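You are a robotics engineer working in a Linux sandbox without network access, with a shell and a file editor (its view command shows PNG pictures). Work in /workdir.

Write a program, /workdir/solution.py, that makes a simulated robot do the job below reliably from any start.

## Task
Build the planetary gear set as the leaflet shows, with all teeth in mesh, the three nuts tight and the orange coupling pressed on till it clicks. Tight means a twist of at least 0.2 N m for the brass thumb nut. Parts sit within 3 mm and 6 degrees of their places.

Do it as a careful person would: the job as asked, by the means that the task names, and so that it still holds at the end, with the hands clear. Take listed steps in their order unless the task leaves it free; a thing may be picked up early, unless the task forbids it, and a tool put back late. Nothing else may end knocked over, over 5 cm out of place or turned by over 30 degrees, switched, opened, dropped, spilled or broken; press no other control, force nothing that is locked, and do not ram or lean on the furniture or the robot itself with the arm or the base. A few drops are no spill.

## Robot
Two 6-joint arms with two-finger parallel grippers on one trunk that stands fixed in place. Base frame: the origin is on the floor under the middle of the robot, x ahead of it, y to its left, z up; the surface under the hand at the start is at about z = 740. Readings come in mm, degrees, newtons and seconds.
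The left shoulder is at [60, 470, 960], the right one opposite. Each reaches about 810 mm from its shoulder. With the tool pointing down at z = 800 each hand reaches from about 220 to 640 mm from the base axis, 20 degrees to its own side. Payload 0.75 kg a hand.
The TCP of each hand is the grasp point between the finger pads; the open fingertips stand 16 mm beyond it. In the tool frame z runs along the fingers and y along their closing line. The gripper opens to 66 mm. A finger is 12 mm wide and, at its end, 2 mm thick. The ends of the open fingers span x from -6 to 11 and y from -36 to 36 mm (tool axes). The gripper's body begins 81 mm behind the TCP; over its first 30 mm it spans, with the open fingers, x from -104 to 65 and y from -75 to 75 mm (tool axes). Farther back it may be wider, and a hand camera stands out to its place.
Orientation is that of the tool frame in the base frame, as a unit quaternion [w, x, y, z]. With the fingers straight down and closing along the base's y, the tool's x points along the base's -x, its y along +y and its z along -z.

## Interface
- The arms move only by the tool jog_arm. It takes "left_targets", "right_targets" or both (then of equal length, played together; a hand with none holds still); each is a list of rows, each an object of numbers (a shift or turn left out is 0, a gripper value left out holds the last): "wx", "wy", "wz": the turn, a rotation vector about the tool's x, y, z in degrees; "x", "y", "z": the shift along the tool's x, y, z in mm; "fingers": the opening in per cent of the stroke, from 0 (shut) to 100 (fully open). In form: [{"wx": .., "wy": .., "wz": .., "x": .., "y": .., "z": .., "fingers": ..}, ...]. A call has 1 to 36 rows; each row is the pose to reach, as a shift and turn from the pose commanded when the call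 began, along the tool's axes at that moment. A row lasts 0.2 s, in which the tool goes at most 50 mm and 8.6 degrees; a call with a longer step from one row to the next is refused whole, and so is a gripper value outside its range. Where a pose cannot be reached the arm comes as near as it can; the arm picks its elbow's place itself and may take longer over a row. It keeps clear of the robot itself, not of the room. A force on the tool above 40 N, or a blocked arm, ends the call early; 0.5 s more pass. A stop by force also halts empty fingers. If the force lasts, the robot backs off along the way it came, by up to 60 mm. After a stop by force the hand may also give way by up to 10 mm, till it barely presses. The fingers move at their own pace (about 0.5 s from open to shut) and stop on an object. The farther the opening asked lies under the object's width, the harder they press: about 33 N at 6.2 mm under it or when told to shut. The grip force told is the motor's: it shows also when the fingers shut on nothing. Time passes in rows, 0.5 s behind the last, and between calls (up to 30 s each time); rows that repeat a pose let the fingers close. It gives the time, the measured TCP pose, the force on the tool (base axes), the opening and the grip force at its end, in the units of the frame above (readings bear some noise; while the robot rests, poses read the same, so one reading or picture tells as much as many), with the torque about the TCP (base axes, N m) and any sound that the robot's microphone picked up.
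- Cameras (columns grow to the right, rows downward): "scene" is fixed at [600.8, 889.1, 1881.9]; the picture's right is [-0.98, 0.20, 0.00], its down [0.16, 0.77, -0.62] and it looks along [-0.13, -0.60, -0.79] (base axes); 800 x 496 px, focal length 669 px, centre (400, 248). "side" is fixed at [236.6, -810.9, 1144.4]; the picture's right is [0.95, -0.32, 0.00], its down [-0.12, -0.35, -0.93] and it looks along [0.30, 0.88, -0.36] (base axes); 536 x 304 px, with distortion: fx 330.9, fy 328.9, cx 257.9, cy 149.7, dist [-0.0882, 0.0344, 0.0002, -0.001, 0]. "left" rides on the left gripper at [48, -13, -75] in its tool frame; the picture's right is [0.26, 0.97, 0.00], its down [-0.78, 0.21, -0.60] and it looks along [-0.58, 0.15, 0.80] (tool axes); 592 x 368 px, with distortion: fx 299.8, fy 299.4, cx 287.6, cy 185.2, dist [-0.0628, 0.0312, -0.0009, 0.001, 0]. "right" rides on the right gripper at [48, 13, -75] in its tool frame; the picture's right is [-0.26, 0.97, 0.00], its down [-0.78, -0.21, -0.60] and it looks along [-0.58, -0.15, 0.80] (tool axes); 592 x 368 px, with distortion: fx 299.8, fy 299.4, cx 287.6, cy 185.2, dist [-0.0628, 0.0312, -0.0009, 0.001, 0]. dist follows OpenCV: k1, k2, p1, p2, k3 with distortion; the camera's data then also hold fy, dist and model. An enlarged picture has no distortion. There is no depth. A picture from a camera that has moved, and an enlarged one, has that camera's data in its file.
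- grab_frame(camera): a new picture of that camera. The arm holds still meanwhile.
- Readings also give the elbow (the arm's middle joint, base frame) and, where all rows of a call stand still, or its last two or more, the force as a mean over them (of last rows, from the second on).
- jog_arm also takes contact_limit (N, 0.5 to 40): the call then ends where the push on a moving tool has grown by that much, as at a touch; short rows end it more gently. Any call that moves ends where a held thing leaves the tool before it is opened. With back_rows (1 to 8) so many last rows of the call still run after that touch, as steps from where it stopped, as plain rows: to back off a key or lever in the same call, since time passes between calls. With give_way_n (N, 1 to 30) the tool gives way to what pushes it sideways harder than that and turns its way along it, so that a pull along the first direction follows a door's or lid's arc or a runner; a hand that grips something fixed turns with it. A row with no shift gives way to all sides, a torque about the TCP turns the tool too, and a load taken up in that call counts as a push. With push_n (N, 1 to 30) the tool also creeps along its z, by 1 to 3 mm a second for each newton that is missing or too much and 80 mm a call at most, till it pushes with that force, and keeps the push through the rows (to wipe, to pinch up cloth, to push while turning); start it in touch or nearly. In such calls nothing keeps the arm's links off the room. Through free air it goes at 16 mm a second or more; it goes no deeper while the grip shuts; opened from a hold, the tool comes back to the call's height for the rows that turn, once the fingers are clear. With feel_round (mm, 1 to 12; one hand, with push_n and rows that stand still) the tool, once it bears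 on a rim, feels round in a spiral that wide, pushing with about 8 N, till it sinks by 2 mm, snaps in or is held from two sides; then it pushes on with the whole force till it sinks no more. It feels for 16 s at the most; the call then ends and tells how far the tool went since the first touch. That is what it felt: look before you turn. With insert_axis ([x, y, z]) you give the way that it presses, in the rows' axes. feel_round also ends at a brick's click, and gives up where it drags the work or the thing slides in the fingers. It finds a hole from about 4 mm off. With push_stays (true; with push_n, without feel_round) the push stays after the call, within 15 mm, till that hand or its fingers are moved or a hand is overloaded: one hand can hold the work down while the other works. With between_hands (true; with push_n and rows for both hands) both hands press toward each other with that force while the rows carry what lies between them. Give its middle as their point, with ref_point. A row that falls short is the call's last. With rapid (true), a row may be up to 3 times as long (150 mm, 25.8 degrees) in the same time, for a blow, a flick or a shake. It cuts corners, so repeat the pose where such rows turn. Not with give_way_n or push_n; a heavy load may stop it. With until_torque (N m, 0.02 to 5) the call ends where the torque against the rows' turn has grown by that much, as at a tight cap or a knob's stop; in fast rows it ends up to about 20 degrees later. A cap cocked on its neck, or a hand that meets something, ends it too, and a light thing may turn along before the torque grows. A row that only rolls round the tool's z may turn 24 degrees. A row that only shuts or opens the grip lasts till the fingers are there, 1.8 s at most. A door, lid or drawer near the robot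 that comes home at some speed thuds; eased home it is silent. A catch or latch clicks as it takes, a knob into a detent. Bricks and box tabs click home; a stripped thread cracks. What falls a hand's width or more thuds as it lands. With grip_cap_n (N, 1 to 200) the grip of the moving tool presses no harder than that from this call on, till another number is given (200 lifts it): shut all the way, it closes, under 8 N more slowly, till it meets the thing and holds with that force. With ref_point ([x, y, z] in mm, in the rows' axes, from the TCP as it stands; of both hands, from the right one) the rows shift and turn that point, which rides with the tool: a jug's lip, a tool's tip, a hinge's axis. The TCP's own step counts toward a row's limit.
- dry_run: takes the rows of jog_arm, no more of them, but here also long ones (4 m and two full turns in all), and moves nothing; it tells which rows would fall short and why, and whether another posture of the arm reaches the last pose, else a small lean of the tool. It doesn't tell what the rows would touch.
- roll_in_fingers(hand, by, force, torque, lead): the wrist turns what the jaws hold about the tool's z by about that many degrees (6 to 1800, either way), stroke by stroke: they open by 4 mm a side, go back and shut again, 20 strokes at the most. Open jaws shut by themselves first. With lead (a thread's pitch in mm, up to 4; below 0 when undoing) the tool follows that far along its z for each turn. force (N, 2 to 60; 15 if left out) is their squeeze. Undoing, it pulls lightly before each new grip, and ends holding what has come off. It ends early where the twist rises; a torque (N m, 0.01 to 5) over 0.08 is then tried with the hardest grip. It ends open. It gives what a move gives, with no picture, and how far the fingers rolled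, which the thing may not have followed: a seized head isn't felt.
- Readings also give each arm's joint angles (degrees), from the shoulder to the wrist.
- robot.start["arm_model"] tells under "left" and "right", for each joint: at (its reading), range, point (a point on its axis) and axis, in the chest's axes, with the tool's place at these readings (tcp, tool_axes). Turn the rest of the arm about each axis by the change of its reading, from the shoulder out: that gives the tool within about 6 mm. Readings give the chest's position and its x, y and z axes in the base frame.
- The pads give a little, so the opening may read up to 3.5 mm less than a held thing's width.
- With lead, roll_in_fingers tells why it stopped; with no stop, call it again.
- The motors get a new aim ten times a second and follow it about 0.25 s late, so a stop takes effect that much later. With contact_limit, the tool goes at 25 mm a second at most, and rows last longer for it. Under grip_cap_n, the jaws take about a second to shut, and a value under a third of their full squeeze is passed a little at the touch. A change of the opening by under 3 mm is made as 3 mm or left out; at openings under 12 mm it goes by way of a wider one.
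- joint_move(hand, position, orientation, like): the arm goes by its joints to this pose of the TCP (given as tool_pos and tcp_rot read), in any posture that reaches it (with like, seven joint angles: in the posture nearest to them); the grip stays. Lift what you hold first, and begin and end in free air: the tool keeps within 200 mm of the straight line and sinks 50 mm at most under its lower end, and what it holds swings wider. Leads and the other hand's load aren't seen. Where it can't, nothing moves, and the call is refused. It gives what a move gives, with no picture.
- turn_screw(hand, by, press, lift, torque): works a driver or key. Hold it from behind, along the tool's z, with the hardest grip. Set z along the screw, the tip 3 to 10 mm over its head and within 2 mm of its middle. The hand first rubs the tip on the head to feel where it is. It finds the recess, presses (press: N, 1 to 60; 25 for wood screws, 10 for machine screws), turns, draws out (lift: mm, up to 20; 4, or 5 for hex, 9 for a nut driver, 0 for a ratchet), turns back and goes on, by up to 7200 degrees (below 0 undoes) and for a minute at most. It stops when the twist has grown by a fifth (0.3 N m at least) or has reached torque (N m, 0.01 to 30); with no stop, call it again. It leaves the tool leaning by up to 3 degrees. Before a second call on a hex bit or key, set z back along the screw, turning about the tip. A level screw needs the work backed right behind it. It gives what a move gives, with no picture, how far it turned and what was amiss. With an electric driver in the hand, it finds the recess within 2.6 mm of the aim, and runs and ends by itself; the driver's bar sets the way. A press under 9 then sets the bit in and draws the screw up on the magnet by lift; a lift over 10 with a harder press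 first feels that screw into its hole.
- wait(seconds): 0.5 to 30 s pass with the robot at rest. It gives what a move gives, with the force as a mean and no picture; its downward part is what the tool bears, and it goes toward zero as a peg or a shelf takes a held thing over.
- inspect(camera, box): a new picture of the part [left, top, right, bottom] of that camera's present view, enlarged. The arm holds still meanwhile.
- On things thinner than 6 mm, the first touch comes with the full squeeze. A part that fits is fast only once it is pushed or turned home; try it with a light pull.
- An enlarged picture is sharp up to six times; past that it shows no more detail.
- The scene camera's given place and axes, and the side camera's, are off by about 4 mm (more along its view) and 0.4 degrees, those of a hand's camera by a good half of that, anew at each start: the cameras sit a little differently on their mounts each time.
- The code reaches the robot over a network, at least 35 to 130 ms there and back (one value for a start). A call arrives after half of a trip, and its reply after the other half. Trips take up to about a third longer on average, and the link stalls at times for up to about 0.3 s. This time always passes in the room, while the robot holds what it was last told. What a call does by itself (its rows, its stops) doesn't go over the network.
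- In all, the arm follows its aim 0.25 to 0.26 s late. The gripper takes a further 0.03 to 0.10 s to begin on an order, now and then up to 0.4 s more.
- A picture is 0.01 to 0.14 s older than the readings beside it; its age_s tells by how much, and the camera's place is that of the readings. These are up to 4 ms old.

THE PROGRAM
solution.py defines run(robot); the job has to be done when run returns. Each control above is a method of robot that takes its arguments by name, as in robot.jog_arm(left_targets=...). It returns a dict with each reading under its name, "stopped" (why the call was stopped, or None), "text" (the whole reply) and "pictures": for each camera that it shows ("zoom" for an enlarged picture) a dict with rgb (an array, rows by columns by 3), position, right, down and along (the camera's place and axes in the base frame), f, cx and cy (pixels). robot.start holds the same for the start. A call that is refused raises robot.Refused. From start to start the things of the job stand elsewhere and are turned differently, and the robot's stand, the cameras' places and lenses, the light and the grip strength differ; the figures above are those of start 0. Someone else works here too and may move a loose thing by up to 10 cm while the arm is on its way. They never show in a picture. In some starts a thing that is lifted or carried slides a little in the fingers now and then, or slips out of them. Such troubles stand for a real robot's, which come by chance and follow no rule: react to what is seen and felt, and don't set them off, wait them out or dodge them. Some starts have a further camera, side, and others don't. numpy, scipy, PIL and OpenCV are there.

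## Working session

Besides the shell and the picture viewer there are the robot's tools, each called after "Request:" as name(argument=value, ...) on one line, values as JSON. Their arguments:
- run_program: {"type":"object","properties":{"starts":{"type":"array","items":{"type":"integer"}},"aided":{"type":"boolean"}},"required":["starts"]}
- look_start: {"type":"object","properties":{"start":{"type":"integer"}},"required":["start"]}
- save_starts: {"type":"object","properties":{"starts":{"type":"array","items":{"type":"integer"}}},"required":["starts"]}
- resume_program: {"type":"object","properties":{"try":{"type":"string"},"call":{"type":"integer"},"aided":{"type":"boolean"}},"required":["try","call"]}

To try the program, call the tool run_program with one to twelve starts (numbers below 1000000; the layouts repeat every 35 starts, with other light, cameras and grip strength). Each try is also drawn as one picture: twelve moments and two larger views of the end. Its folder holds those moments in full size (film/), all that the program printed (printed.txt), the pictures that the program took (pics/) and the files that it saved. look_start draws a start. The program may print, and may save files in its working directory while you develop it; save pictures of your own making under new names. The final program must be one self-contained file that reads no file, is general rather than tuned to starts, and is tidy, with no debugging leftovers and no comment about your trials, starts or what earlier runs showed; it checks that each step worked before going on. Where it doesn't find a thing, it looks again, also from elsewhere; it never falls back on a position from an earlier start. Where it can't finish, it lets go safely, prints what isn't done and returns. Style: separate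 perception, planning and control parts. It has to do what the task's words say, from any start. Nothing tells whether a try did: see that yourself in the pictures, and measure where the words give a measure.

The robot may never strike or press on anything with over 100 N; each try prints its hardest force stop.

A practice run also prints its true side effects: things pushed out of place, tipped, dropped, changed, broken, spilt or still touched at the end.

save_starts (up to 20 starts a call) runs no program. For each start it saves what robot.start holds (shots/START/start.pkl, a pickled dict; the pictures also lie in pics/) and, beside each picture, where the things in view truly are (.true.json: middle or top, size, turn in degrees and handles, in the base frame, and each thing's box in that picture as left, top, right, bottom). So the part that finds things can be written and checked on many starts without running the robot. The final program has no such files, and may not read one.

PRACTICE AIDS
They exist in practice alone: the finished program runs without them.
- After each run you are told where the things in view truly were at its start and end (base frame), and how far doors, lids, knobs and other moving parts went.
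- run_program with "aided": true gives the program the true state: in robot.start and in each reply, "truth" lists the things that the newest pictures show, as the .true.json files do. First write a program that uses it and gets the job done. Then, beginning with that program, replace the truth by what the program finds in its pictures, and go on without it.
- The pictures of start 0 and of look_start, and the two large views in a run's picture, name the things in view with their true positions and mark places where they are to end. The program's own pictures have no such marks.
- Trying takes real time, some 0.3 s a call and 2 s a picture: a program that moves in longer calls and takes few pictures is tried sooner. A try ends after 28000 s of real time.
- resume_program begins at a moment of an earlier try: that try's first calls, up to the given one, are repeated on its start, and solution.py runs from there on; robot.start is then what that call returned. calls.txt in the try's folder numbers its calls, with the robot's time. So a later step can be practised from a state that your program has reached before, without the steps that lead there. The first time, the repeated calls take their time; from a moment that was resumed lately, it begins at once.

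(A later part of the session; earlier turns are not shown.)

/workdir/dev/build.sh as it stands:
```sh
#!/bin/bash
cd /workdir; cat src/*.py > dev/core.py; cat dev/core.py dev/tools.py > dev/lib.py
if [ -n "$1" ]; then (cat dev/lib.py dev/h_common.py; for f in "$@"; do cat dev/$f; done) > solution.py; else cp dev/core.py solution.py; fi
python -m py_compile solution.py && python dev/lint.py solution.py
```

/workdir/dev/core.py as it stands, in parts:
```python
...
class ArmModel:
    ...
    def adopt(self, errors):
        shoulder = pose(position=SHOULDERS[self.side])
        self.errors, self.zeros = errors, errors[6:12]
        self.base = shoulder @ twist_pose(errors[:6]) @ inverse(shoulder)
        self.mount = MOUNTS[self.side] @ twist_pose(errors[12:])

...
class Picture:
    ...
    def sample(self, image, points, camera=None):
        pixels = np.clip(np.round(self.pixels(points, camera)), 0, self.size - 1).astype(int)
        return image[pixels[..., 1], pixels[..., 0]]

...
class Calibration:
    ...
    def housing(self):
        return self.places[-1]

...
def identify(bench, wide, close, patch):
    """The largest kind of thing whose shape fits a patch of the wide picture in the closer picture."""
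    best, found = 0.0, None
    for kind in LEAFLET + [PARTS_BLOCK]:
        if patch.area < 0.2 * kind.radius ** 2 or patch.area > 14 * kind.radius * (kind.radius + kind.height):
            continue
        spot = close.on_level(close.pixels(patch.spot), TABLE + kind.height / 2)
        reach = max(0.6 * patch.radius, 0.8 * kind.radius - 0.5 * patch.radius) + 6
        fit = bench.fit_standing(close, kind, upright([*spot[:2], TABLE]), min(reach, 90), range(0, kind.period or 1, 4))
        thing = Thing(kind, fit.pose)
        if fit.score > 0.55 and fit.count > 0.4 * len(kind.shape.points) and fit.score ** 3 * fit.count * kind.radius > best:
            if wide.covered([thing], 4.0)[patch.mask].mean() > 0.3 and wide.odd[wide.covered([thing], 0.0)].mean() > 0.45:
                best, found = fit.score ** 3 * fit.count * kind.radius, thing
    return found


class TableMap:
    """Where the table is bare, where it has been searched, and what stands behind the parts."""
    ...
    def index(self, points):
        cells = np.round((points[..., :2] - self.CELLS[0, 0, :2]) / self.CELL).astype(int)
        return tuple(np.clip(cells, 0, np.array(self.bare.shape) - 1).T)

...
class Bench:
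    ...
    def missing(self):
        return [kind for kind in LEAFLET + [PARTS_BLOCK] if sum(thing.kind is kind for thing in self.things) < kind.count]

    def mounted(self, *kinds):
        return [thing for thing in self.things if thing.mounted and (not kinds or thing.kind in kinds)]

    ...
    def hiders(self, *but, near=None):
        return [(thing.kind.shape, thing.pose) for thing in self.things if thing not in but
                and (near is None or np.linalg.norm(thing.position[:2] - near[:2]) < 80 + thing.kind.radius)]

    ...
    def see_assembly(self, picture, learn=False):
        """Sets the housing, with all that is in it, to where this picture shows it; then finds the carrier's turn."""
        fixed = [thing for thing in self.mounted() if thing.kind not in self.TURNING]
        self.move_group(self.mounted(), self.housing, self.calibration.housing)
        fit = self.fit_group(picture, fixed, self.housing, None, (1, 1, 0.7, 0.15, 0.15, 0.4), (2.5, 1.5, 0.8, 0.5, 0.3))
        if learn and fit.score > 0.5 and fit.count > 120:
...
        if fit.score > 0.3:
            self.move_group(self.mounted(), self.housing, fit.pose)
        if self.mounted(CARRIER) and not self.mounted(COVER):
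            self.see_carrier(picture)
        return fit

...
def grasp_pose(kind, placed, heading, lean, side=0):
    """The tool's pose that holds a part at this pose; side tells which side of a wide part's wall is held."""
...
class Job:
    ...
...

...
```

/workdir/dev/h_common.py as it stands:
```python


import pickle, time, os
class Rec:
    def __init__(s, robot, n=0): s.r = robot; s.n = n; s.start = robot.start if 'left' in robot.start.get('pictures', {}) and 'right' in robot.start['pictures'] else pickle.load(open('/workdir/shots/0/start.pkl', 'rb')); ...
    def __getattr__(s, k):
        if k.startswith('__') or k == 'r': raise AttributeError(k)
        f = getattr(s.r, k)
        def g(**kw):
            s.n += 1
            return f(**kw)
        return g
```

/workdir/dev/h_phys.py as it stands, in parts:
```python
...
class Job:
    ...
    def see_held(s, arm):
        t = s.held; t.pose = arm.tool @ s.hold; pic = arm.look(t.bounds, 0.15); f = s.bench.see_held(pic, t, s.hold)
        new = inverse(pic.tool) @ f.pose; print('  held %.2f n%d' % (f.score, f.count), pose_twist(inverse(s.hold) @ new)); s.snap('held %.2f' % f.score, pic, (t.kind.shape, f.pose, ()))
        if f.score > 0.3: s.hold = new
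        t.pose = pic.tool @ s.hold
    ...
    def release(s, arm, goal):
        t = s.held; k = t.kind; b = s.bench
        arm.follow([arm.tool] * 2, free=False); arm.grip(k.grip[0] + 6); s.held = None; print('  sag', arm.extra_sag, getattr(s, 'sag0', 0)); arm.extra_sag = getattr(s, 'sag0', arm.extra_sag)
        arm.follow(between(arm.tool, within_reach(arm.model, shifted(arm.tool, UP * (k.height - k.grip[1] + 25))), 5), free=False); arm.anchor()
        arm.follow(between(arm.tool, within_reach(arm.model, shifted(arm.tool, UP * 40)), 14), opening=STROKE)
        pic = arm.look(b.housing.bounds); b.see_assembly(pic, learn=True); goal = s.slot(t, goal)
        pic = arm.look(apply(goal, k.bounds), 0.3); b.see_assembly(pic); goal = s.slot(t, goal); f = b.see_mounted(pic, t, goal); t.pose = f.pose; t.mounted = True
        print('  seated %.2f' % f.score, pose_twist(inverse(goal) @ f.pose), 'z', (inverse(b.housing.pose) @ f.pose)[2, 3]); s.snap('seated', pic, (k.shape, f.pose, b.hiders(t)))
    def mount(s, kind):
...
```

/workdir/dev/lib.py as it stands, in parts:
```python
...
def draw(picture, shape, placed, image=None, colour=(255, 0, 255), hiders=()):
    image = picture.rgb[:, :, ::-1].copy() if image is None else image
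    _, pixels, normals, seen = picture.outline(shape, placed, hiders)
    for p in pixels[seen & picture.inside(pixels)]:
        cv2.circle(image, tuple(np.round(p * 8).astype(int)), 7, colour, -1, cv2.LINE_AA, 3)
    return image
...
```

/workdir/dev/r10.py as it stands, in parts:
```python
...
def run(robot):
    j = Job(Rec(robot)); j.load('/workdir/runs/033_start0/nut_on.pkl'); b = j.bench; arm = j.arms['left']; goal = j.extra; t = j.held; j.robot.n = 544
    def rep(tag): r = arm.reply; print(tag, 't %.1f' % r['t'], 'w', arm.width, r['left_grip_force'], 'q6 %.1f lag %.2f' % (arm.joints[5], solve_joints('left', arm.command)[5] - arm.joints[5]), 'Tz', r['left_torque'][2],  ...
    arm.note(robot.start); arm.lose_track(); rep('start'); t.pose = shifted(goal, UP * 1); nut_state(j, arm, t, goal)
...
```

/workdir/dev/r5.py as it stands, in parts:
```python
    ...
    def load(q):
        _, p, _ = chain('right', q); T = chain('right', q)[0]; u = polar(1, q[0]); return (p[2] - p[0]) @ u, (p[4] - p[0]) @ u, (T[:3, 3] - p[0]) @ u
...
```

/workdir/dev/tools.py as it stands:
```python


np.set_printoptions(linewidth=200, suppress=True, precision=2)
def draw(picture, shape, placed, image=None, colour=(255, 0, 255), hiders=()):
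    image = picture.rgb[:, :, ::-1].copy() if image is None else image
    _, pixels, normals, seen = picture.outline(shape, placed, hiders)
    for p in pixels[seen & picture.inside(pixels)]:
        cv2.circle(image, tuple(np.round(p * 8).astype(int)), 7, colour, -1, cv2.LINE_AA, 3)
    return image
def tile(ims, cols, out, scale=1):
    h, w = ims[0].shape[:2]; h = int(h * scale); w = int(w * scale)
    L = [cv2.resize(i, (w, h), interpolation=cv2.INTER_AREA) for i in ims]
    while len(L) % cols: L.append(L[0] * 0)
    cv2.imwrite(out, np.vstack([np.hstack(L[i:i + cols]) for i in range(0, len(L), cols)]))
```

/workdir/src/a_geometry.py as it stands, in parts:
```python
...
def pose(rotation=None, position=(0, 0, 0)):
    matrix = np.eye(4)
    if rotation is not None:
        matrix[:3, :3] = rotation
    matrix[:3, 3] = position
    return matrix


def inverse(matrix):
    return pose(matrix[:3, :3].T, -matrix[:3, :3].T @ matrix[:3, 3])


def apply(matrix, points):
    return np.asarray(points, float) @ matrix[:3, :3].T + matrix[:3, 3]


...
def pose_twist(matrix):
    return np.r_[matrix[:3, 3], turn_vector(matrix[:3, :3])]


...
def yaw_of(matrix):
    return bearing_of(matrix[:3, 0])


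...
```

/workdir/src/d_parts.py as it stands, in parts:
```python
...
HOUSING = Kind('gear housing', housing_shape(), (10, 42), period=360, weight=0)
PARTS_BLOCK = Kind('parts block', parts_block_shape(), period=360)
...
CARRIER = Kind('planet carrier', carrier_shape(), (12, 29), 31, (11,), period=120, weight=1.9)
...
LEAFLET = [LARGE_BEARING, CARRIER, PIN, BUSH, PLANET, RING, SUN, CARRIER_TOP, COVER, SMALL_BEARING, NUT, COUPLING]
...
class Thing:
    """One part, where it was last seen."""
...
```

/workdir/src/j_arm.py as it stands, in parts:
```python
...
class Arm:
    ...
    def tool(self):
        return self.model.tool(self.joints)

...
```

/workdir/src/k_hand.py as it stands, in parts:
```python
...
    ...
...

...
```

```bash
            if total == math.inf or overhang >= 3 or total > min((plan.cost for plan in plans), default=math.inf):
                continue
            margin, blockers = 9 + skew * thing.kind.radius / 400, []
            for other, crown, gap in others:
                passing, final = gaps_to(np.vstack([rim, rim + shift]), crown).min(), gaps_to(rim + shift, crown).min()
                if passing < min(margin, gap - 0.5) or other.kind in LEAFLET and final < min(margin + 8, gap):
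                    blockers.append(other)
            if all(other.kind in LEAFLET for other in blockers):
                total += sum(EXTRA_MOVE * max(1.0, other.kind.weight / 2) for other in blockers)
                plans.append(Drag(total, arm, thing, take, goal, blockers))
    return cheapest(plans)


def plan_housing(arm, bench):
    """What it takes to make this arm the builder: a drag of the housing, which may be none, and its cost."""
    housing = bench.housing
    stay = Drag(housing_cost(arm.side, housing.pose), arm, housing, None, housing.pose, [])
    return cheapest([stay, plan_drag(arm, bench, housing, lambda goal: 1 + housing_cost(arm.side, goal), 22)])


def choose_builder(arms, bench):
    def cost(arm):
        plan = plan_housing(arm, bench)
        fetching = sum(min(stretch(arm.side, thing.kind, thing.position), EXTRA_MOVE) for thing in bench.loose())
        return fetching + (plan.cost if plan else 100 + reach_of(arm.side, bench.housing.position))

    return min(arms, key=cost)


def plan_slide(arms, bench, thing):
    """The best way to draw a part that is too far to be lifted toward one of the arms."""
    def cost_at(arm, goal):
        return 2 * stretch(arm.side, thing.kind, goal[:3, 3])

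    return cheapest(plan_drag(arm, bench, thing, functools.partial(cost_at, arm), 60) for arm in arms)


def within_reach(model, tool, weight=0.0):
    """The pose itself, or one as much nearer to the shoulder as the arm needs."""
    inward = unit((SHOULDERS[model.side] - tool[:3, 3]) * [1, 1, 0])
    for _ in range(60):
        joints = model.joints_for(tool)
        if joints[2] > 22 and shoulder_load(model.side, joints, weight) < MOST_LOAD + 0.2:
            break
        tool = shifted(tool, 3 * inward)
    return tool


def hover_pose(model, tool, rise, obstacles):
    """A pose at least rise over the tool's, at which the fingers can open all the way."""
    for extra in range(0, 120, 10):
        hover = within_reach(model, shifted(tool, UP * (rise + extra)))
        if Gripper(STROKE).clearance(hover, obstacles) >= 7:
            break
    return hover


def least_height(tool, load, obstacles):
    """How high the tool must be for the points of load, given in its frame, to pass over the obstacles."""
    points = apply(tool, load)
    under = np.linalg.norm(points[:, None, :2] - obstacles[:, :2], axis=2) < 48
    tops = np.where(under, obstacles[:, 2], TABLE).max(1, initial=TABLE + 10)
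    return tool[2, 3] + np.max(tops + 18 - points[:, 2])


def route(model, start, goal, bench, held, hold):
    """A path from start to goal, over the things on the table and in front of what stands behind them."""
    load, weight = Gripper.UNDERSIDE, held.kind.weight if held else 0.0
    if held:
        load = np.vstack([load, apply(hold, held.kind.bounds)])
    leave, arrive, clutter = start, goal, bench.table.clutter
    if len(clutter):
        width = 60 + (2 * held.kind.radius if held else 0)
        gaps, nearest = cKDTree(clutter[:, :2]).query(np.linspace(start[:2, 3], goal[:2, 3], 25))
        if gaps.min() < min(width + 30, gaps[0] - 5, gaps[-1] - 5):
            front = clutter[nearest, 0].min() - width
            leave, arrive = (shifted(end, [min(0.0, front - end[0, 3]), 0, 0]) for end in (start, goal))
    first, last = model.joints_for(leave), model.joints_for(arrive)
    count = math.ceil(max(np.max(np.abs(last - first) / [4, 4, 5, 5, 5, 6]), np.linalg.norm(arrive[:3, 3] - leave[:3, 3]) / 28)) + 1
    across = [pose(model.tool(first + (last - first) * share)[:3, :3], leave[:3, 3] + (arrive - leave)[:3, 3] * share)
              for share in 0.5 - 0.5 * np.cos(np.pi * np.arange(1, count + 1) / count)]
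    level = between(start, leave) + across + between(arrive, goal)
    obstacles = bench.obstacles(held)[::3]
    floor = max(least_height(within_reach(model, tool, weight), load, obstacles) for tool in [start] + level)
    up, *level = (within_reach(model, shifted(tool, UP * max(0.0, floor - tool[2, 3])), weight) for tool in [start] + level)
    near = between(goal, level[-1], 5.0)[0]
    return between(start, up, 22) + level + between(level[-1], near, 18) + between(near, goal, 2.0)
E
cat > src/k_hand.py <<'E'


class Mishap(Exception):
    """A step did not go as planned."""


class Hand(Arm):
    """What an arm does with the things on the bench: look at them, take them, carry them and set them down."""

    def __init__(self, robot, model, bench):
        super().__init__(robot, model)
        self.bench, self.partner, self.parked = bench, None, False
        self.held, self.hold, self.origin, self.idle_sag = None, None, None, self.extra_sag

    def stopped(self, reason):
        """Passes on why a call was stopped, unless the part has left the fingers."""
        if self.held and self.width < self.held.kind.grip[0] - 5.5:
            thing, self.held, self.extra_sag = self.held, None, self.idle_sag
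            self.bench.lose(thing, (self.tool @ self.hold)[:3, 3])
            raise Mishap(f'the {thing.kind.name} slipped out of the fingers')
        return reason

    def rise(self, height, step=8.0, **options):
        goal = within_reach(self.model, shifted(self.tool, UP * height), self.held.kind.weight if self.held else 0.0)
        return self.stopped(self.follow(between(self.tool, goal, step), free=False, **options))

    def ease(self):
        """Takes the push off whatever the hand bears on."""
        self.follow([self.tool] * 2, free=False)

    def go(self, goal, opening=None):
        for _ in range(3):
            self.anchor()
            if not self.stopped(self.follow(route(self.model, self.tool, goal, self.bench, self.held, self.hold), opening=opening)):
                return
            self.rise(20)
        raise Mishap(f'the {self.side} arm was stopped on its way')

    def park(self):
        if not self.parked:
            heading = -10 * np.sign(SHOULDERS[self.side][1])
            self.go(pose(leaning(heading), SHOULDERS[self.side] + polar(270, heading, 20)), STROKE)
            self.parked = True

    def travel(self, goal, opening=None):
        self.partner.park()
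        self.parked = False
        self.go(goal, opening)

    def view(self, point, distance, *manner):
        """Brings the camera to look at a point; tells whether the arm can."""
        tool = viewpoint(self.model, point, distance, *manner)
        if tool is not None:
            self.travel(tool, STROKE)
        return tool is not None

    def scan(self):
        """Takes a wide picture, and a closer one of each patch in it that no known thing accounts for."""
        wide, tried = self.look(), []
        while patches := [patch for patch in strange_patches(wide, self.bench.things)
                          if all(np.linalg.norm(patch.spot - old.spot) > 6 or patch.area < 0.7 * old.area for old in tried)]:
            tried.append(patches[0])
            thing = identify(self.bench, wide, self.look(ball(patches[0].spot, patches[0].radius + 22), 0.0), patches[0])
            if thing:
                self.bench.add(thing)
        return wide

    def hover(self, thing, grasp):
        """Goes over a thing with open fingers; gives a picture of it."""
        rise = max(45.0, 25 + min(thing.kind.height, 71) - thing.kind.grip[1])
        obstacles = np.vstack([self.bench.obstacles(), self.bench.table.clutter])
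        self.travel(hover_pose(self.model, grasp_pose(thing.kind, thing.pose, *grasp[1:]), rise, obstacles), STROKE)
        return self.look(np.vstack([thing.bounds, ball(thing.position, 30)]), 0.15)

    def close_on(self, thing, grasp):
        """Comes down round a thing from over it and grips it."""
        kind, tool = thing.kind, grasp_pose(thing.kind, thing.pose, *grasp[1:])
        opening = min(STROKE, kind.grip[0] + 12)
        over = shifted(tool, UP * max(13 + min(kind.height, 71) - kind.grip[1], self.tool[2, 3] - tool[2, 3] - 25))
        stopped = self.follow(between(self.tool, within_reach(self.model, over), 8), opening=opening) or self.glide(tool, 8)
        if not stopped and 1.6 < np.linalg.norm((self.tool - tool)[:3, 3]) < 5:
            self.follow([tool] * 2)
        if not stopped and np.linalg.norm((self.tool - tool)[:3, 3]) < 4:
            self.hold, self.origin, self.idle_sag = inverse(self.tool) @ thing.pose, thing.pose, self.extra_sag
            self.grip(0)
            if abs(self.width - kind.grip[0] + 0.7) < 3.5:
                if not grasp.side:
                    self.hold[1, 3] -= apply(self.hold, [0, 0, kind.grip[1]])[1]
                return
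            self.grip(opening)
        self.rise(45)
        raise Mishap(f'the fingers missed the {kind.name}')

    def find_again(self, thing, grasp):
        """Looks at a part from over it, and makes sure that it still stands where it did."""
        fit = self.bench.see_loose(self.hover(thing, grasp), thing)
        if fit.score < 0.5:
            self.bench.lose(thing, thing.position)
            raise Mishap(f'the {thing.kind.name} is not where it was')
        thing.pose = fit.pose

    def take(self, thing, grasp):
        self.find_again(thing, grasp)
        self.close_on(thing, grasp)
        self.held = thing
        self.stopped(self.glide(within_reach(self.model, shifted(self.tool, UP * 35), thing.kind.weight), 8))
        self.see_held()

    def see_held(self):
        """Measures how the part sits in the fingers."""
        self.held.pose = self.tool @ self.hold
        picture = self.look(self.held.bounds, 0.15)
        fit = self.bench.see_held(picture, self.held, self.hold)
        if fit.score > 0.35:
            self.hold = inverse(picture.tool) @ fit.pose
        self.held.pose = picture.tool @ self.hold

    def over(self, goal, height):
        """The tool's pose that holds the part at this height over its goal."""
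        return shifted(goal, UP * height) @ inverse(self.hold)

    def offset(self, goal):
        """The twist from the goal to the part in the fingers."""
        return pose_twist(inverse(goal) @ self.tool @ self.hold)

    def sink(self, goal, height, step=2.0):
        return self.stopped(self.follow(between(self.tool, self.over(goal, height), step, 1.0), free=False))

    def let_go(self, spare):
        """Opens the fingers a little and draws them off the part that they held."""
        thing, self.held, self.extra_sag = self.held, None, self.idle_sag
        thing.pose = self.tool @ self.hold
        self.ease()
        self.grip(thing.kind.grip[0] + spare)
        self.rise(min(thing.kind.height, 71) - thing.kind.grip[1] + 25, 5.0)
        self.anchor()

    def set_down(self, goal):
        thing = self.held
        self.travel(self.over(goal, 25))
        self.see_held()
        self.sink(goal, 6, 5.0)
        self.sink(goal, -3)
        self.let_go(10)
        thing.pose = pose(aligning(thing.pose[:3, 2], goal[:3, 2]) @ thing.pose[:3, :3], [*thing.position[:2], goal[2, 3]])

    def carry(self, move):
        self.take(move.thing, move.grasp)
        self.set_down(move.goal)

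    def pull(self, thing, shift):
        """Draws the thing in the fingers over the table, leaning into its friction bit by bit."""
        start, way, lead = self.tool, unit(shift), np.zeros(6)
        for _ in range(int(np.linalg.norm(shift) / 6) + 12):
            done = (self.tool - start)[:3, 3] @ way
            left = np.linalg.norm(shift) - done
            if left < 4 or self.width < thing.kind.grip[0] - 5:
                break
            aim = self.model.joints_for(shifted(start, way * (done + min(left, 14))))
            if self.send(between(self.command, chain(self.side, aim - self.droop(aim)[0] + lead)[0], 7, 2)):
                lead = np.zeros(6)
            else:
                lead = lead + 0.6 * (aim - self.joints)
        self.held = thing
        self.let_go(12)
        thing.pose = upright([*thing.position[:2], TABLE], yaw_of(thing.pose))


class Builder(Hand):
    """A hand that also puts parts into the housing."""

    def see_goal(self, goal):
        """The place for the held part, as a new picture shows it."""
        picture = self.look()
        self.held.pose = picture.tool @ self.hold
        self.bench.see_assembly(picture)
        return self.bench.slot_near(self.held.kind, goal)

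    def line_up(self, goal, height):
        """Brings the part straight over its place, no lower than this height; gives that place."""
        for round_ in range(4):
            goal = self.see_goal(goal)
            offset = self.offset(goal)
            if not self.held.kind.period:
                goal, offset[5] = goal @ pose(about_z(offset[5])), 0.0
            if np.linalg.norm(offset[:2]) < 0.8 + 0.15 * round_ and np.abs(offset[3:]).max() < 0.7:
                break
            self.stopped(self.follow(between(self.tool, self.over(goal, np.clip(offset[2] - 1, height - 1.5, height + 2)), 1.5, 0.7)))
        return goal

    def work_in(self, goal, width, force):
        """Presses the part lightly on what it caught on, and circles till it finds its way."""
        height = self.offset(goal)[2]
        path = [goal @ upright(polar(width * min(1, step / 3, (16 - step) / 3), 45 * step, height)) for step in range(17)]
        forces = [-UP * force * min(1, (step + 1) / 2) for step in range(17)]
        self.stopped(self.follow([place @ inverse(self.hold) for place in path], forces=forces))
        self.see_held()

    def pass_catch(self, goal, catch):
        """Lowers the part past a height at which it may catch; gives its goal, which a gear may have turned."""
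        low, past = max(catch - 7, -3), max(catch - 4, 1.8)
        self.sink(goal, low)
        for width, force, angle in ((1.5, 4, 12), (3.0, 6, -6), (3.0, 9, -12), (1.5, 9, 18)):
            if self.offset(goal)[2] < past:
                return goal
            if self.held.kind is SUN and self.offset(goal)[2] < 16.5:
                self.sink(goal, catch + 3)
                goal = goal @ pose(about_z(angle))
                self.stopped(self.follow(between(self.tool, self.over(goal, catch + 3), 2, 4), free=False))
            else:
                self.work_in(goal, width, force)
            self.sink(goal, low)
        if self.offset(goal)[2] < past:
            return goal
        raise Mishap(f'the {self.held.kind.name} caught on its way in')

    def lower(self, goal):
        for catch in self.held.kind.catches:
            if self.offset(goal)[2] > catch + 12:
                self.stopped(self.glide(self.over(goal, catch + 6), 4, free=False))
                goal = self.line_up(goal, catch + 5)
            goal = self.pass_catch(goal, catch)
        height = math.inf
        while 1.5 < self.offset(goal)[2] < height - 2:
            height = self.offset(goal)[2]
            self.sink(goal, max(height - 12, -3))
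        return goal

    def press_home(self, goal):
        """Pushes the coupling on till it clicks."""
        for force in (8, 14, 20, 26):
            tool = self.over(goal, self.offset(goal)[2])
            self.stopped(self.follow([tool] * 4, forces=[-UP * force * share for share in (0.7, 0.85, 1, 1)]))
            if any(sound in self.reply.get('heard', '') for sound in ('snap', 'click')):
                return

    def roll(self, angle, step, opening, **options):
        """Sets the fingers, then turns the hand about its own axis."""
        count = math.ceil(abs(angle) / step)
        rows = [{'fingers': 100 * opening / STROKE}] + [{'wz': angle * (row + 1) / count} for row in range(count)]
        self.note(self.robot.jog_arm(**{self.side + '_targets': rows}, **options))
        self.command = self.command @ pose(about_z(angle))
        if self.reply['stopped']:
            self.lose_track(stopped=True)
            self.ease()
        return self.reply['stopped']

    def take_new_hold(self, nut, goal):
        """Lets go of the nut, turns back and centres the fingers on it; gives its height over its seat."""
        self.roll(-158 - solve_joints(self.side, self.command)[5], 23.9, 34)
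        self.bench.see_assembly(self.look())
        goal = self.bench.slot_near(NUT, goal)
        fit = self.bench.see_mounted(self.look(apply(goal, ball(UP * 12, 22))), nut, goal)
        offset = pose_twist(inverse(goal) @ fit.pose)
        if fit.score < 0.6 or np.linalg.norm(offset[:2]) > 2.5:
            raise Mishap('the nut is not on its stud')
        nut.pose = fit.pose
        middle = goal[:3, 3] + UP * (offset[2] + NUT.grip[1] + TIP - 0.5)
        if np.linalg.norm(self.tool[:3, 3] - middle) > 1.8:
            self.follow(between(self.tool, pose(aligning(self.tool[:3, 2], -UP) @ self.tool[:3, :3], middle), 1.5), free=False)
        return offset[2]

    def screw_down(self, nut, goal):
        """Runs the nut down its stud with a light grip, then tightens it slowly with a firm one."""
        self.held, self.extra_sag = None, self.idle_sag
        self.ease()
        self.roll(158 - solve_joints(self.side, self.command)[5], 23.9, 22.5)
        heights = [self.take_new_hold(nut, goal)]
        while heights[-1] > 0.85:
            if len(heights) > 3 and heights[-4] - heights[-1] < 0.6:
                raise Mishap('the nut does not run down its stud')
            self.roll(min(316, (heights[-1] - 0.6) * 360 / THREAD_PITCH), 23.9, 22.5)
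            heights.append(self.take_new_hold(nut, goal))
        for _ in range(4):
            if self.roll(155, 4.5, 0, until_torque=0.2) or self.roll(145, 4.5, 0, until_torque=0.2):
                torques = []
                while len(torques) < 6 and (len(torques) < 3 or max(torques) < NUT_TORQUE):
                    self.roll(2.5, 3, 0)
                    torques.append(self.reply[self.side + '_torque'][2])
                self.ease()
                if max(torques) >= NUT_TORQUE:
                    return
            self.take_new_hold(nut, goal)
        raise Mishap('the nut does not come tight')

    def inspect_mounted(self, thing, goal):
        """Steps back from a part that was let go in the housing, and makes sure that it sits in its place."""
        self.rise(40, 14, opening=STROKE)
        for swing in (-30, 30, None):
            self.bench.see_assembly(self.look(self.bench.housing.bounds), learn=True)
            goal = self.bench.slot_near(thing.kind, goal)
            picture = self.look(apply(goal, thing.kind.bounds), 0.3)
            self.bench.see_assembly(picture)
            goal = self.bench.slot_near(thing.kind, goal)
            fit = self.bench.see_mounted(picture, thing, goal)
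            offset = pose_twist(inverse(goal) @ fit.pose)
            if fit.score > 0.45 and np.abs(offset[:3]).max() < 2 and np.linalg.norm(offset[3:5]) < 4:
                thing.pose = upright([*fit.pose[:2, 3], goal[2, 3]], yaw_of(fit.pose))
                return self.bench.set_mounted(thing)
            if swing:
                self.view(goal[:3, 3], 220, 12, swing)
        if fit.score > 0.45:
            thing.pose = fit.pose
        else:
            self.bench.lose(thing, goal[:3, 3])
        raise Mishap(f'the {thing.kind.name} does not sit in its place')

    def mount(self, move):
        thing, kind = move.thing, move.thing.kind
        self.take(thing, move.grasp)
        self.travel(self.over(move.goal, kind.catches[0] + 7))
        self.see_held()
        goal = self.lower(self.line_up(move.goal, kind.catches[0] + 3))
        if kind is COUPLING:
            self.press_home(goal)
        if kind is NUT:
            try:
                self.screw_down(thing, goal)
            finally:
                self.grip(34)
                self.rise(45, 6)
                self.anchor()
                self.roll(-solve_joints(self.side, self.command)[5], 23.9, STROKE)
        else:
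            self.let_go(6)
        self.inspect_mounted(thing, goal)
E
cat > src/l_job.py <<'E'


# ======================================================================== the job

class Unfinished(Exception):
    """The job cannot go on."""


class Job:
    """The order of the work, and what to do when a step fails."""

    CALIBRATION_VIEWS = [(260, 20, 35, 30, 0), (260, 10, -35, -30, 0), (230, 0, 0, 50, -15), (230, 0, 0, -50, 15), (250, 35, 0, 0, 0)]

    def __init__(self, robot):
        models = [ArmModel(side) for side in ('left', 'right')]
        self.bench = Bench(models)
        self.hands = [Builder(robot, model, self.bench) for model in models]
        self.hands[0].partner, self.hands[1].partner = self.hands[::-1]
        self.builder = None

    def sight_housing(self, hand, aims):
        """Searches for the housing round these points; gives a picture of it and its fit."""
        for aim, swing in itertools.product(aims, (0, 25)):
            for _ in range(2):
                if not hand.view(np.array([*aim[:2], TABLE + 20]), 340, 0, swing):
                    break
                picture = hand.look()
                spots = [picture.on_level(picture.pixels(patch.spot), TABLE + 25) for patch in green_patches(picture)[:3]]
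                fits = [fit_housing(picture, upright([*spot[:2], TABLE]), 55) for spot in spots]
                if not fits:
                    break
                fit = max(fits, key=merit_of)
                if fit.score > 0.62 and fit.count > 200:
                    return picture, fit
                aim = spots[0]
        raise Unfinished('the housing was not found')

    def calibrate(self, hand):
        """Measures the housing from several sides, which tells the errors of the arm and its camera."""
        bench = self.bench
        aims = [(500, 90), (500, -150), (500, 300)]
        picture, fit = self.sight_housing(hand, [bench.housing.position] + aims if bench.housing else aims)
        if not bench.housing:
            bench.place_housing(fit.pose)
        bench.learn(picture, fit)
        for manner in self.CALIBRATION_VIEWS:
            if hand.view(bench.housing.position + UP * 50, *manner):
                picture = hand.look(ball(bench.housing.position + UP * 45, 95), 0.12)
                fit = fit_housing(picture, bench.housing.pose, 35, (-4, 0, 4))
                if fit.score > 0.55 and fit.count > 150:
                    bench.learn(picture, fit)

    def survey(self, hand, distance, enough):
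        """Looks over the table on this arm's side, each time from where most of it is still unseen."""
        table, sign = self.bench.table, np.sign(SHOULDERS[hand.side][1])
        wanted = TableMap.WORK_AREA & (sign * TableMap.CELLS[..., 1] > -20)
        self.hands[hand is self.hands[0]].park()
        wide = hand.look() if hand.width > STROKE - 2 else None
        views = [(view, table.would_search(wide, view @ hand.model.mount) & wanted) for view in survey_views(hand.model, distance)]
        while views:
            gains = np.array([np.sum(cells & ~table.searched) * TableMap.CELL ** 2 for _, cells in views])
            if gains.max() < enough():
                break
            ways = [np.abs(hand.model.joints_for(view) - hand.joints).max() for view, _ in views]
            view, _ = views.pop(int(np.argmax(gains / np.add(ways, 70))))
            hand.travel(view, STROKE)
            table.note(hand.scan(), self.bench.things)

    def set_up(self):
        for hand in self.hands:
            hand.park()
        for hand in self.hands:
            self.calibrate(hand)
            self.survey(hand, 380, lambda: 5000)
        self.bench.table.conclude(self.bench.things)
        if self.bench.missing():
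            for hand in self.hands[::-1]:
                self.survey(hand, 330, lambda: 500 if self.bench.missing() else math.inf)
            self.bench.table.conclude(self.bench.things)
        self.builder = choose_builder(self.hands, self.bench)

    def search(self, kind):
        """Looks for a part: first round where one was lost, then over the whole table."""
        bench = self.bench
        for (spot, distance, swing) in [(spot, *manner) for spot in bench.lost for manner in ((330, 0), (300, 40), (300, -40))]:
            hand = min(self.hands, key=lambda hand: reach_of(hand.side, spot) - 60 * (not hand.parked))
            if kind in bench.missing() and hand.view(np.array([*spot[:2], TABLE]), distance, -6, swing):
                hand.scan()
        bench.lost = []
        for distance in (380, 270):
            bench.table.searched[:] = False
            for hand in sorted(self.hands, key=lambda hand: hand.parked):
                if kind in bench.missing():
                    self.survey(hand, distance, lambda: 1000 if kind in bench.missing() else math.inf)
        if not bench.loose(kind):
            raise Unfinished(f'no {kind.name} was found')

    def find_housing_again(self, hand):
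        bench = self.bench
        for swing in (25, -25):
            hand.view(bench.housing.position + UP * 50, 260, 0, swing)
            picture = hand.look(bench.housing.bounds, 0.15)
            fit = fit_housing(picture, bench.housing.pose, 30, range(-30, 31, 4))
            if fit.score < 0.55:
                picture, fit = self.sight_housing(hand, [bench.housing.position])
            if swing > 0:
                bench.place_housing(fit.pose)
            bench.learn(picture, fit)

    def drag(self, plan):
        """Takes the next step of a drag: carries off a part that is in the way, or draws the thing itself."""
        hand, thing, shift = plan.arm, plan.thing, plan.goal[:3, 3] - plan.thing.position
        if plan.blockers:
            keep_off = swept(thing, plan.goal)
            move = cheapest(plan_clearing(self.hands, self.builder, self.bench, blocker, keep_off) for blocker in plan.blockers)
            if not move:
                raise Unfinished(f'there is no room to move the {thing.kind.name}')
            return move.arm.carry(move)
        if thing is self.bench.housing:
            if self.bench.see_assembly(hand.hover(thing, plan.grasp)).score < 0.4:
                return self.find_housing_again(hand)
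        else:
            hand.find_again(thing, plan.grasp)
        hand.close_on(thing, plan.grasp)
        hand.pull(thing, shift)
        if thing is self.bench.housing:
            self.find_housing_again(hand)

    def bring_housing(self):
        """Takes a step toward having the housing where the builder reaches all of it; tells whether it is there."""
        if housing_cost(self.builder.side, self.bench.housing.pose) < 3:
            return True
        plan = plan_housing(self.builder, self.bench)
        if not plan:
            raise Unfinished('the housing cannot be brought within reach')
        if plan.grasp:
            self.drag(plan)
        return not plan.grasp

    def advance(self, kind):
        """Takes a step toward having all parts of a kind mounted; tells whether they are."""
        bench = self.bench
        if len(bench.mounted(kind)) == kind.count:
            return True
        if not bench.loose(kind) or bench.lost and kind in bench.missing():
            self.search(kind)
        things = [thing for thing in bench.loose(kind) if bench.in_housing(thing)] or bench.loose(kind)
        move = cheapest(plan_mounting(self.hands, bench, thing) for thing in things)
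        if not move or move.cost > EXTRA_MOVE + 1.5:
            relay = cheapest(plan_relay(self.hands, self.builder, bench, thing) for thing in ([move.thing] if move else things))
            if relay and cheapest([move, relay]) is relay:
                relay.arm.carry(relay)
                return False
        if move:
            move.arm.mount(move)
        elif slide := cheapest(plan_slide(self.hands, bench, thing) for thing in things):
            self.drag(slide)
        else:
            raise Unfinished(f'the {kind.name} cannot be taken')
        return False

    def put_back(self):
        """Sets whatever a hand still holds down where it came from."""
        for hand in self.hands:
            if hand.held:
                hand.rise(hand.held.kind.catches[0] + 12, 4)
                hand.set_down(hand.origin)

    def pursue(self, step, most):
        """Repeats a step till it tells that it is done."""
        for _ in range(most):
            try:
                self.put_back()
                if step():
                    return
            except Mishap as mishap:
                print(f'Trying again: {mishap}.')
        raise Unfinished('a step failed too often')

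    def build(self):
        if not self.builder:
            self.set_up()
        if self.bench.mounted() == [self.bench.housing]:
            self.pursue(self.bring_housing, 16)
        for kind in LEAFLET:
            self.pursue(functools.partial(self.advance, kind), 8 + 4 * kind.count)

    def finish(self):
        """Lets go safely and takes the hands out of the way."""
        for step in [self.put_back] + [hand.park for hand in sorted(self.hands, key=lambda hand: hand.parked)]:
            try:
                step()
            except Mishap as mishap:
                print(f'While letting go, {mishap}.')


def run(robot):
    job = Job(robot)
    try:
        job.build()
    except (Unfinished, Mishap, robot.Refused) as trouble:
        print(f'Stopping: {trouble}.')
    job.finish()
    left = [kind.name for kind in LEAFLET if len(job.bench.mounted(kind)) < kind.count]
    print('Not mounted: ' + ', '.join(left) + '.' if left else 'The gear set is built.')
E
python - <<'E'
p='/workdir/src/a_geometry.py'; s=open(p).read()
s=s.replace("from scipy.spatial import ConvexHull","from scipy.spatial import ConvexHull, cKDTree")
s=s.replace('''    return pose(about_z(yaw), position)


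''','''    return pose(about_z(yaw), position)


def ball(centre, radius):
    """Six points that span a ball."""
    return centre + radius * np.vstack([np.eye(3), -np.eye(3)])

''')
open(p,'w').write(s)
p='/workdir/src/j_arm.py'; s=open(p).read()
s=s.replace('''    def __init__(self, robot, side):
        self.robot, self.side = robot, side
        start = robot.start['pictures'][side]''','''    def __init__(self, robot, model):
        self.robot, self.model, self.side = robot, model, model.side
        start = robot.start['pictures'][self.side]''').replace("        self.model = ArmModel(side)\n","")
a=s.index("    def swing("); b=s.index("    def grip("); s=s[:a]+s[b:]
open(p,'w').write(s)
p='/workdir/src/c_shape.py'; s=open(p).read()
s=s.replace('''the middle of the fingertips' hold
''','''the middle of the fingertips' hold
    UNDERSIDE = np.array([(3, y, TIP) for y in (-25, 25)] + [(68, y, -64) for y in (-28, 28)]
                         + [(x, y, -81) for x in (-104, -48, 8, 65) for y in (-75, 0, 75)], float)
''')
s=s.replace('''        points, down = apply(inverse(tool), points), -300 * tool[2, :3]
        for margin in (7.0, 4.0, 2.0, 0.7):''','''        points, down = apply(inverse(tool), points), -300 * tool[2, :3]
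        headroom = apply(tool, self.UNDERSIDE[2:])[:, 2].min() - TABLE
        for margin in (7.0, 4.0, 2.0, 0.7):''').replace("            if not len(points):\n                return margin","            if not len(points) and headroom > 2 * margin:\n                return margin")
open(p,'w').write(s)
p='/workdir/src/d_parts.py'; s=open(p).read()
s=s.replace("90.9, (10.2,), count=3)","90.9, (12.5,), count=3)")
s=s.replace("\n\n\nclass Thing:","\nTHREAD_PITCH = 1.0\nNUT_TORQUE = 0.3                                    # N m as read, of which the wrist's own friction takes up to 0.08\n\n\nclass Thing:")
open(p,'w').write(s)
p='/workdir/src/g_find.py'; s=open(p).read()
s=s.replace('''indexing='ij'), -1)[:, :, 0]
''','''indexing='ij'), -1)[:, :, 0]
    WORK_AREA = in_work_area(CELLS) & (CELLS[..., 0] > 215) & (CELLS[..., 0] < 780) & (np.abs(CELLS[..., 1] - 30) < 620)
''')
s=s.replace('''    explained = picture.covered(known, 5.0)
''','''    blocks = [thing for thing in known if thing.kind is PARTS_BLOCK]
    on_block = picture.covered(blocks, 0.0) & (depth_in(picture.hue[..., 1] < 0.45) > 1.5)
    explained = picture.covered(blocks, 5.0) & ~on_block | picture.covered([thing for thing in known if thing not in blocks], 5.0)
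''')
s=s.replace("behind = (np.cumsum(top, axis=0) > 30) & (depth > 0) & (depth < 130)","behind = (np.cumsum(top, axis=0) > 30) & (depth > 0) & (depth < 130) & (self.seen | (self.CELLS[..., 0] > 620))")
s=s.replace("self.bare, self.searched = np.zeros((2,","self.bare, self.seen, self.searched = np.zeros((3,")
s=s.replace("        self.bare |= picture","        self.seen |= self.searched\n        self.bare |= picture")
open(p,'w').write(s)
p='/workdir/src/h_bench.py'; s=open(p).read()
s=s.replace('''        self.housing, self.things, self.table = None, [], TableMap()
''','''        self.housing, self.things, self.table = None, [], TableMap()
        self.lost = []                              # the spots near which parts went missing

    def place_housing(self, roughly):
        """Takes note of a new place of the housing."""
        self.calibration.housing_moved(roughly)
        if not self.housing:
            self.housing = Thing(HOUSING, self.calibration.housing)
            self.housing.mounted = True
            self.things.append(self.housing)
        self.move_group(self.mounted(), self.housing, self.calibration.housing)

    def learn(self, picture, fit):
        """Takes a measurement of the housing into the calibration."""
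        self.calibration.add(picture.model, picture.joints, inverse(picture.camera) @ fit.pose, fit.information)
        self.move_group(self.mounted(), self.housing, self.calibration.housing)

    def lose(self, thing, spot):
        self.things.remove(thing)
        self.lost.append(spot)

    def set_mounted(self, thing):
        thing.mounted = True
        if len(self.mounted(thing.kind)) == thing.kind.count:
            self.things = [other for other in self.things if other.mounted or other.kind is not thing.kind]

    def in_housing(self, thing):
        return thing.position[2] > TABLE + 20 and np.linalg.norm((thing.position - self.housing.position)[:2]) < 80
''')
s=s.replace('''        """The free places in the housing for this kind of part, each with the thing that it sits on."""''','''        """The free places in the housing for this kind of part."""''')
s=s.replace('''        return [(upright([x, y, self.housing.position[2] + kind.seat], yaw), base) for (x, y, _), base in spots
                if all(math.hypot(x - other.position[0], y - other.position[1]) > 12 for other in self.mounted(kind))]
''','''        return [upright([x, y, self.housing.position[2] + kind.seat], yaw) for (x, y, _), _ in spots
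                if all(math.hypot(x - other.position[0], y - other.position[1]) > 12 for other in self.mounted(kind))]

    def slot_near(self, kind, goal):
        """The free place that is nearest to a goal, turned as nearly like the goal as the part allows."""
        slot = min(self.slots(kind), key=lambda slot: np.linalg.norm((slot - goal)[:3, 3]))
        yaw = yaw_of(goal) + (wrap(yaw_of(slot) - yaw_of(goal), kind.period) if kind.period else 0)
        return pose(aligning(UP, self.housing.pose[:3, 2]) @ about_z(yaw), slot[:3, 3])
''')
s=s.replace('''        if fit.score > 0.3:
            self.move_group(self.mounted(), self.housing, fit.pose)
            if learn and fit.score > 0.5 and fit.count > 120:
                self.calibration.add(picture.model, picture.joints, inverse(picture.camera) @ fit.pose, fit.information)
''','''        if learn and fit.score > 0.5 and fit.count > 120:
            self.learn(picture, fit)
        if fit.score > 0.3:
            self.move_group(self.mounted(), self.housing, fit.pose)
''')
s=s.replace('''        """Fits a part near the place where it was last seen."""
''','''        """Fits a part near the place where it was last seen."""
        if self.in_housing(thing):
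            self.see_assembly(picture)
            return self.see_mounted(picture, thing, self.slot_near(thing.kind, thing.pose))
''')
open(p,'w').write(s)
p='/workdir/src/k_hand.py'; s=open(p).read()
s=s.replace('''        goal = self.lower(self.line_up(move.goal, kind.catches[0] + 3))
        if kind is COUPLING:''','''        goal = self.lower(self.line_up(move.goal, kind.catches[0] + 3))
        if kind is COUPLING:''')
open(p,'w').write(s)
p='/workdir/src/l_job.py'; s=open(p).read()
s=s.replace('''        self.hands[hand is self.hands[0]].park()
        wide = hand.look() if hand.width > STROKE - 2 else None
''','''        if hand.width < STROKE - 2:
            hand.park()
        wide = hand.look()
''')
open(p,'w').write(s)
E
cat dev/lint.py; dev/build.sh
```

```text
import sys,symtable,builtins
src=open(sys.argv[1]).read(); top=symtable.symtable(src,'x','exec'); g={s.get_name() for s in top.get_symbols() if s.is_assigned() or s.is_imported() or s.is_namespace()}|set(dir(builtins))
def walk(t):
    for s in t.get_symbols():
        if s.is_global() and s.is_referenced() and s.get_name() not in g: print('undefined',s.get_name(),'in',t.get_name())
    for c in t.get_children(): walk(c)
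walk(top)
```

```bash
cd /workdir; cat > dev/h_state.py <<'E'


KINDS = {k.name: k for k in LEAFLET + [HOUSING, PARTS_BLOCK]}
def dump_job(j, n):
    b = j.bench
    hands = [{k: (b.things.index(v) if k == 'held' and v else v) for k, v in h.__dict__.items() if k not in ('robot', 'model', 'bench', 'partner', 'reply') and not callable(v)} for h in j.hands]
    return dict(n=n, t=j.hands[0].reply['t'], hands=hands, builder=j.builder and j.builder.side, errors=[h.model.errors for h in j.hands], things=[dict(t.__dict__, kind=t.kind.name) for t in b.things],
                places=b.calibration.places, sightings=b.calibration.sightings, table=b.table.__dict__, lost=b.lost)
def load_job(j, st):
    b = j.bench; b.things = []
    for d in st['things']:
        t = Thing(None, None); t.__dict__.update(d); t.kind = KINDS[d['kind']]; b.things.append(t)
    b.housing = next(t for t in b.things if t.kind is HOUSING); b.calibration.places, b.calibration.sightings = st['places'], st['sightings']; b.table.__dict__.update(st['table']); b.lost = st['lost']
    for h, d, e in zip(j.hands, st['hands'], st['errors']):
        h.__dict__.update(d); h.model.adopt(e); h.held = None if d['held'] is None else b.things[d['held']]
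        if h.side == st['builder']: j.builder = h
def map_image(b, scale=3):
    T = b.table; m = np.dstack([T.bare * 60 + (T.room > 0) * 60, (T.room > 0) * 110, T.seen * 70]).astype(np.uint8); m[T.index(T.clutter)] = 200
    m = np.ascontiguousarray(cv2.resize(m[::-1, ::-1], None, fx=scale, fy=scale, interpolation=cv2.INTER_NEAREST))
    for t in b.things:
        for p in t.crown: cv2.circle(m, map_px(p, scale), 1, (0, 255, 0) if t.mounted else (255, 0, 255), -1)
    for t in b.things: cv2.putText(m, t.kind.name.split()[-1][:4], map_px(t.position, scale), 0, 0.4, (255, 255, 255), 1)
    return m
def map_px(p, scale=3):
    c = TableMap.CELLS; return (int((c[-1, -1, 1] + 2.5 - p[1]) / 5 * scale), int((c[-1, -1, 0] + 2.5 - p[0]) / 5 * scale))
E
cat > dev/h_main.py <<'E'
import gzip, traceback
np.set_printoptions(linewidth=200, suppress=True, precision=1)
class G: robot = None; job = None; fits = []; pics = 0
def log(*a):
    with open('log.txt', 'a') as f: print('%4d %6.1f' % (G.robot.n, G.robot.t), *a, file=f)
def snap(tag, pic, *items):
    im = None
    for (shape, placed, hid), col in zip(items, ((255, 0, 255), (0, 255, 255), (255, 255, 0))): im = draw(pic, shape, placed, im, col, hid)
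    im = pic.rgb[:, :, ::-1].copy() if im is None else im
    cv2.putText(im, f'{G.robot.n} {tag}', (4, 14), 0, 0.5, (0, 0, 255), 1); os.makedirs('d', exist_ok=True); cv2.imwrite(f'd/{G.robot.n:04d}_{tag.split()[0]}.jpg', im)
def after(owner, name, fn):
    orig = owner[name] if isinstance(owner, dict) else getattr(owner, name)
    def g(*a, **k):
        t0 = time.time(); r = orig(*a, **k); G.dt = time.time() - t0
        fn(r, *a, **k); return r
    owner.__setitem__(name, g) if isinstance(owner, dict) else setattr(owner, name, g)
def before(owner, name, fn):
    orig = getattr(owner, name)
    def g(*a, **k):
        fn(*a, **k); return orig(*a, **k)
    setattr(owner, name, g)
class Rec2(Rec):
    t = 0.0
    def __getattr__(s, k):
        if k.startswith('__') or k == 'r': raise AttributeError(k)
        f = getattr(s.r, k)
        def g(**kw):
            s.n += 1; r = f(**kw); s.t = r.get('t', s.t)
            if r.get('stopped') and 'torque grew' not in r['stopped']: log('!! STOP', r['stopped'][:110])
            if r.get('heard'): log('!! heard', r['heard'])
            return r
        return g
def xy(p): return '(%.0f %.0f)' % (p[0], p[1])
def show_move(m): return m and '%s %s %s cost %.1f head %.0f lean %d -> %s' % (m.arm.side, m.thing.kind.name, xy(m.thing.position), m.cost, m.grasp.heading, m.grasp.lean, xy(m.goal[:3, 3]))
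def on_identify(r, bench, wide, close, patch):
    best = sorted(G.fits, key=lambda x: -x[1].score)[:3]; G.fits = []
    hue = np.median(close.sample(close.hue, apply(r.pose, r.kind.shape.faces)), axis=0).round(2).tolist() if r else ''
    log('identify', xy(patch.spot), 'a%.0f r%.0f' % (patch.area, patch.radius), r and r.kind.name, hue, '|', *['%s %.2f n%d' % (k.name, f.score, f.count) for k, f in best], '%.1fs' % G.dt)
    snap('id ' + (r.kind.name if r else ''), close, *([(r.kind.shape, r.pose, ())] if r else []))
def checkpoint(j, *a):
    os.makedirs('ck', exist_ok=True); pickle.dump(dump_job(j, G.robot.n), gzip.open(f'ck/{G.robot.n:04d}.pkl', 'wb', 1))
    if STOP and (STOP == 'setup' or a and a[0].name == STOP): raise Unfinished('stop asked')
def instrument():
    g = instrument.__globals__
    after(Bench, 'fit_standing', lambda r, s, p, kind, *a: G.fits.append((kind, r)))
    after(g, 'identify', on_identify)
    after(g, 'fit_housing', lambda r, p, *a: log('housing fit %.2f n%d' % (r.score, r.count), xy(r.pose[:3, 3]), '%.0f' % yaw_of(r.pose)))
    after(Hand, 'scan', lambda r, s: log('scanned', s.side, xy(s.tool[:3, 3]), 'missing', len(s.bench.missing())))
    after(Bench, 'see_loose', lambda r, s, p, t: (G.fits.clear(), log(' loose %.2f' % r.score, pose_twist(inverse(t.pose) @ r.pose)), snap('loose %.2f' % r.score, p, (t.kind.shape, r.pose, ()))))
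    after(Bench, 'see_held', lambda r, s, p, t, hold: (log(' held %.2f n%d' % (r.score, r.count), pose_twist(inverse(p.tool @ hold) @ r.pose)), snap('held %.2f' % r.score, p, (t.kind.shape, r.pose, ()))))
    after(Bench, 'see_mounted', lambda r, s, p, t, e: (log(' seated %.2f n%d' % (r.score, r.count), pose_twist(inverse(e) @ r.pose)), snap('seated %.2f' % r.score, p, (t.kind.shape, r.pose, s.hiders(t, near=t.position)))))
    after(Bench, 'see_carrier', lambda r, s, p: setattr(G, 'carrier', 'carrier %.2f %.1f' % (r.score, yaw_of(inverse(s.housing.pose) @ r.pose))))
    after(Bench, 'see_assembly', lambda r, s, p, learn=False: (setattr(G, 'asm', 'asm %.2f n%d %s' % (r.score, r.count, (r.pose - s.calibration.housing)[:3, 3])), setattr(G, 'pic', p), learn and log(' ', G.asm, getattr(G, 'carrier', ''))))
    after(Builder, 'see_goal', lambda r, s, goal: (log(' align', s.offset(r), G.asm, getattr(G, 'carrier', '')), snap('align', G.pic, *[(x.kind.shape, x.pose, s.bench.hiders(x, near=x.position)) for x in [s.bench.housing] + s.bench.mounted(CARRIER) + [s.held]])))
    after(Hand, 'sink', lambda r, s, goal, h, *a: log(' sink %.1f' % h, s.offset(goal), 'F', s.force))
    after(Builder, 'work_in', lambda r, s, goal, w, f: log(' ! work', w, f, s.offset(goal), 'F', s.force))
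    after(Builder, 'roll', lambda r, s, a, step, o, **k: step < 20 and log(' roll %.0f' % a, 'Tz', s.reply[s.side + '_torque'][2], 'w', s.width, bool(r)))
    after(Hand, 'close_on', lambda r, s, t, g: log(' gripped w', s.width, 'F', s.reply[s.side + '_grip_force'], 'err', (s.tool - grasp_pose(t.kind, t.pose, *g[1:]))[:3, 3]))
    before(Builder, 'mount', lambda s, m: log('MOUNT', show_move(m)))
    before(Hand, 'carry', lambda s, m: log('CARRY', show_move(m)))
    before(Job, 'drag', lambda s, p: log('DRAG', show_move(p), 'side', p.grasp.side, [b.kind.name for b in p.blockers]))
    after(Hand, 'pull', lambda r, s, t, shift: log(' pulled', shift, xy(t.position)))
    before(Job, 'search', lambda s, k: log('SEARCH', k.name))
    before(Mishap, '__init__', lambda s, m: log('!! MISHAP', m))
    before(Job, 'advance', checkpoint); before(Job, 'bring_housing', checkpoint)
    after(Job, 'set_up', lambda r, s: (log('SETUP', s.builder.side, 'missing', [k.name for k in s.bench.missing()], len(s.bench.things)), cv2.imwrite('map.png', map_image(s.bench))))
    def started(r, s, robot):
        G.job = s
        if RESUME: st = pickle.load(gzip.open(RESUME)); load_job(s, st); robot.n = st['n']; robot.t = st['t']
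    after(Job, '__init__', started)
core_run = run
def run(robot):
    G.robot = Rec2(robot); instrument()
    try: core_run(G.robot)
    except Exception: log(traceback.format_exc()); print(traceback.format_exc()[-500:])
    log('END')
E
cat > dev/mk.sh <<'E'
#!/bin/bash
# mk.sh STOP RESUME
cd /workdir; echo "STOP, RESUME = ${1:-None}, ${2:-None}" > dev/h_opt.py; dev/build.sh h_state.py h_opt.py h_main.py $3
E
chmod +x dev/mk.sh; sed -i 's/^class Mishap(Exception):$/class Mishap(Exception):/' src/k_hand.py; python - <<'E'
p='/workdir/dev/h_main.py'; s=open(p).read()
s=s.replace("    before(Mishap, '__init__', lambda s, m: log('!! MISHAP', m))\n","    Mishap.__init__ = lambda s, m: log('!! MISHAP', m)\n")
open(p,'w').write(s)
E
dev/mk.sh "'setup'"
```

```text
(no output)
```

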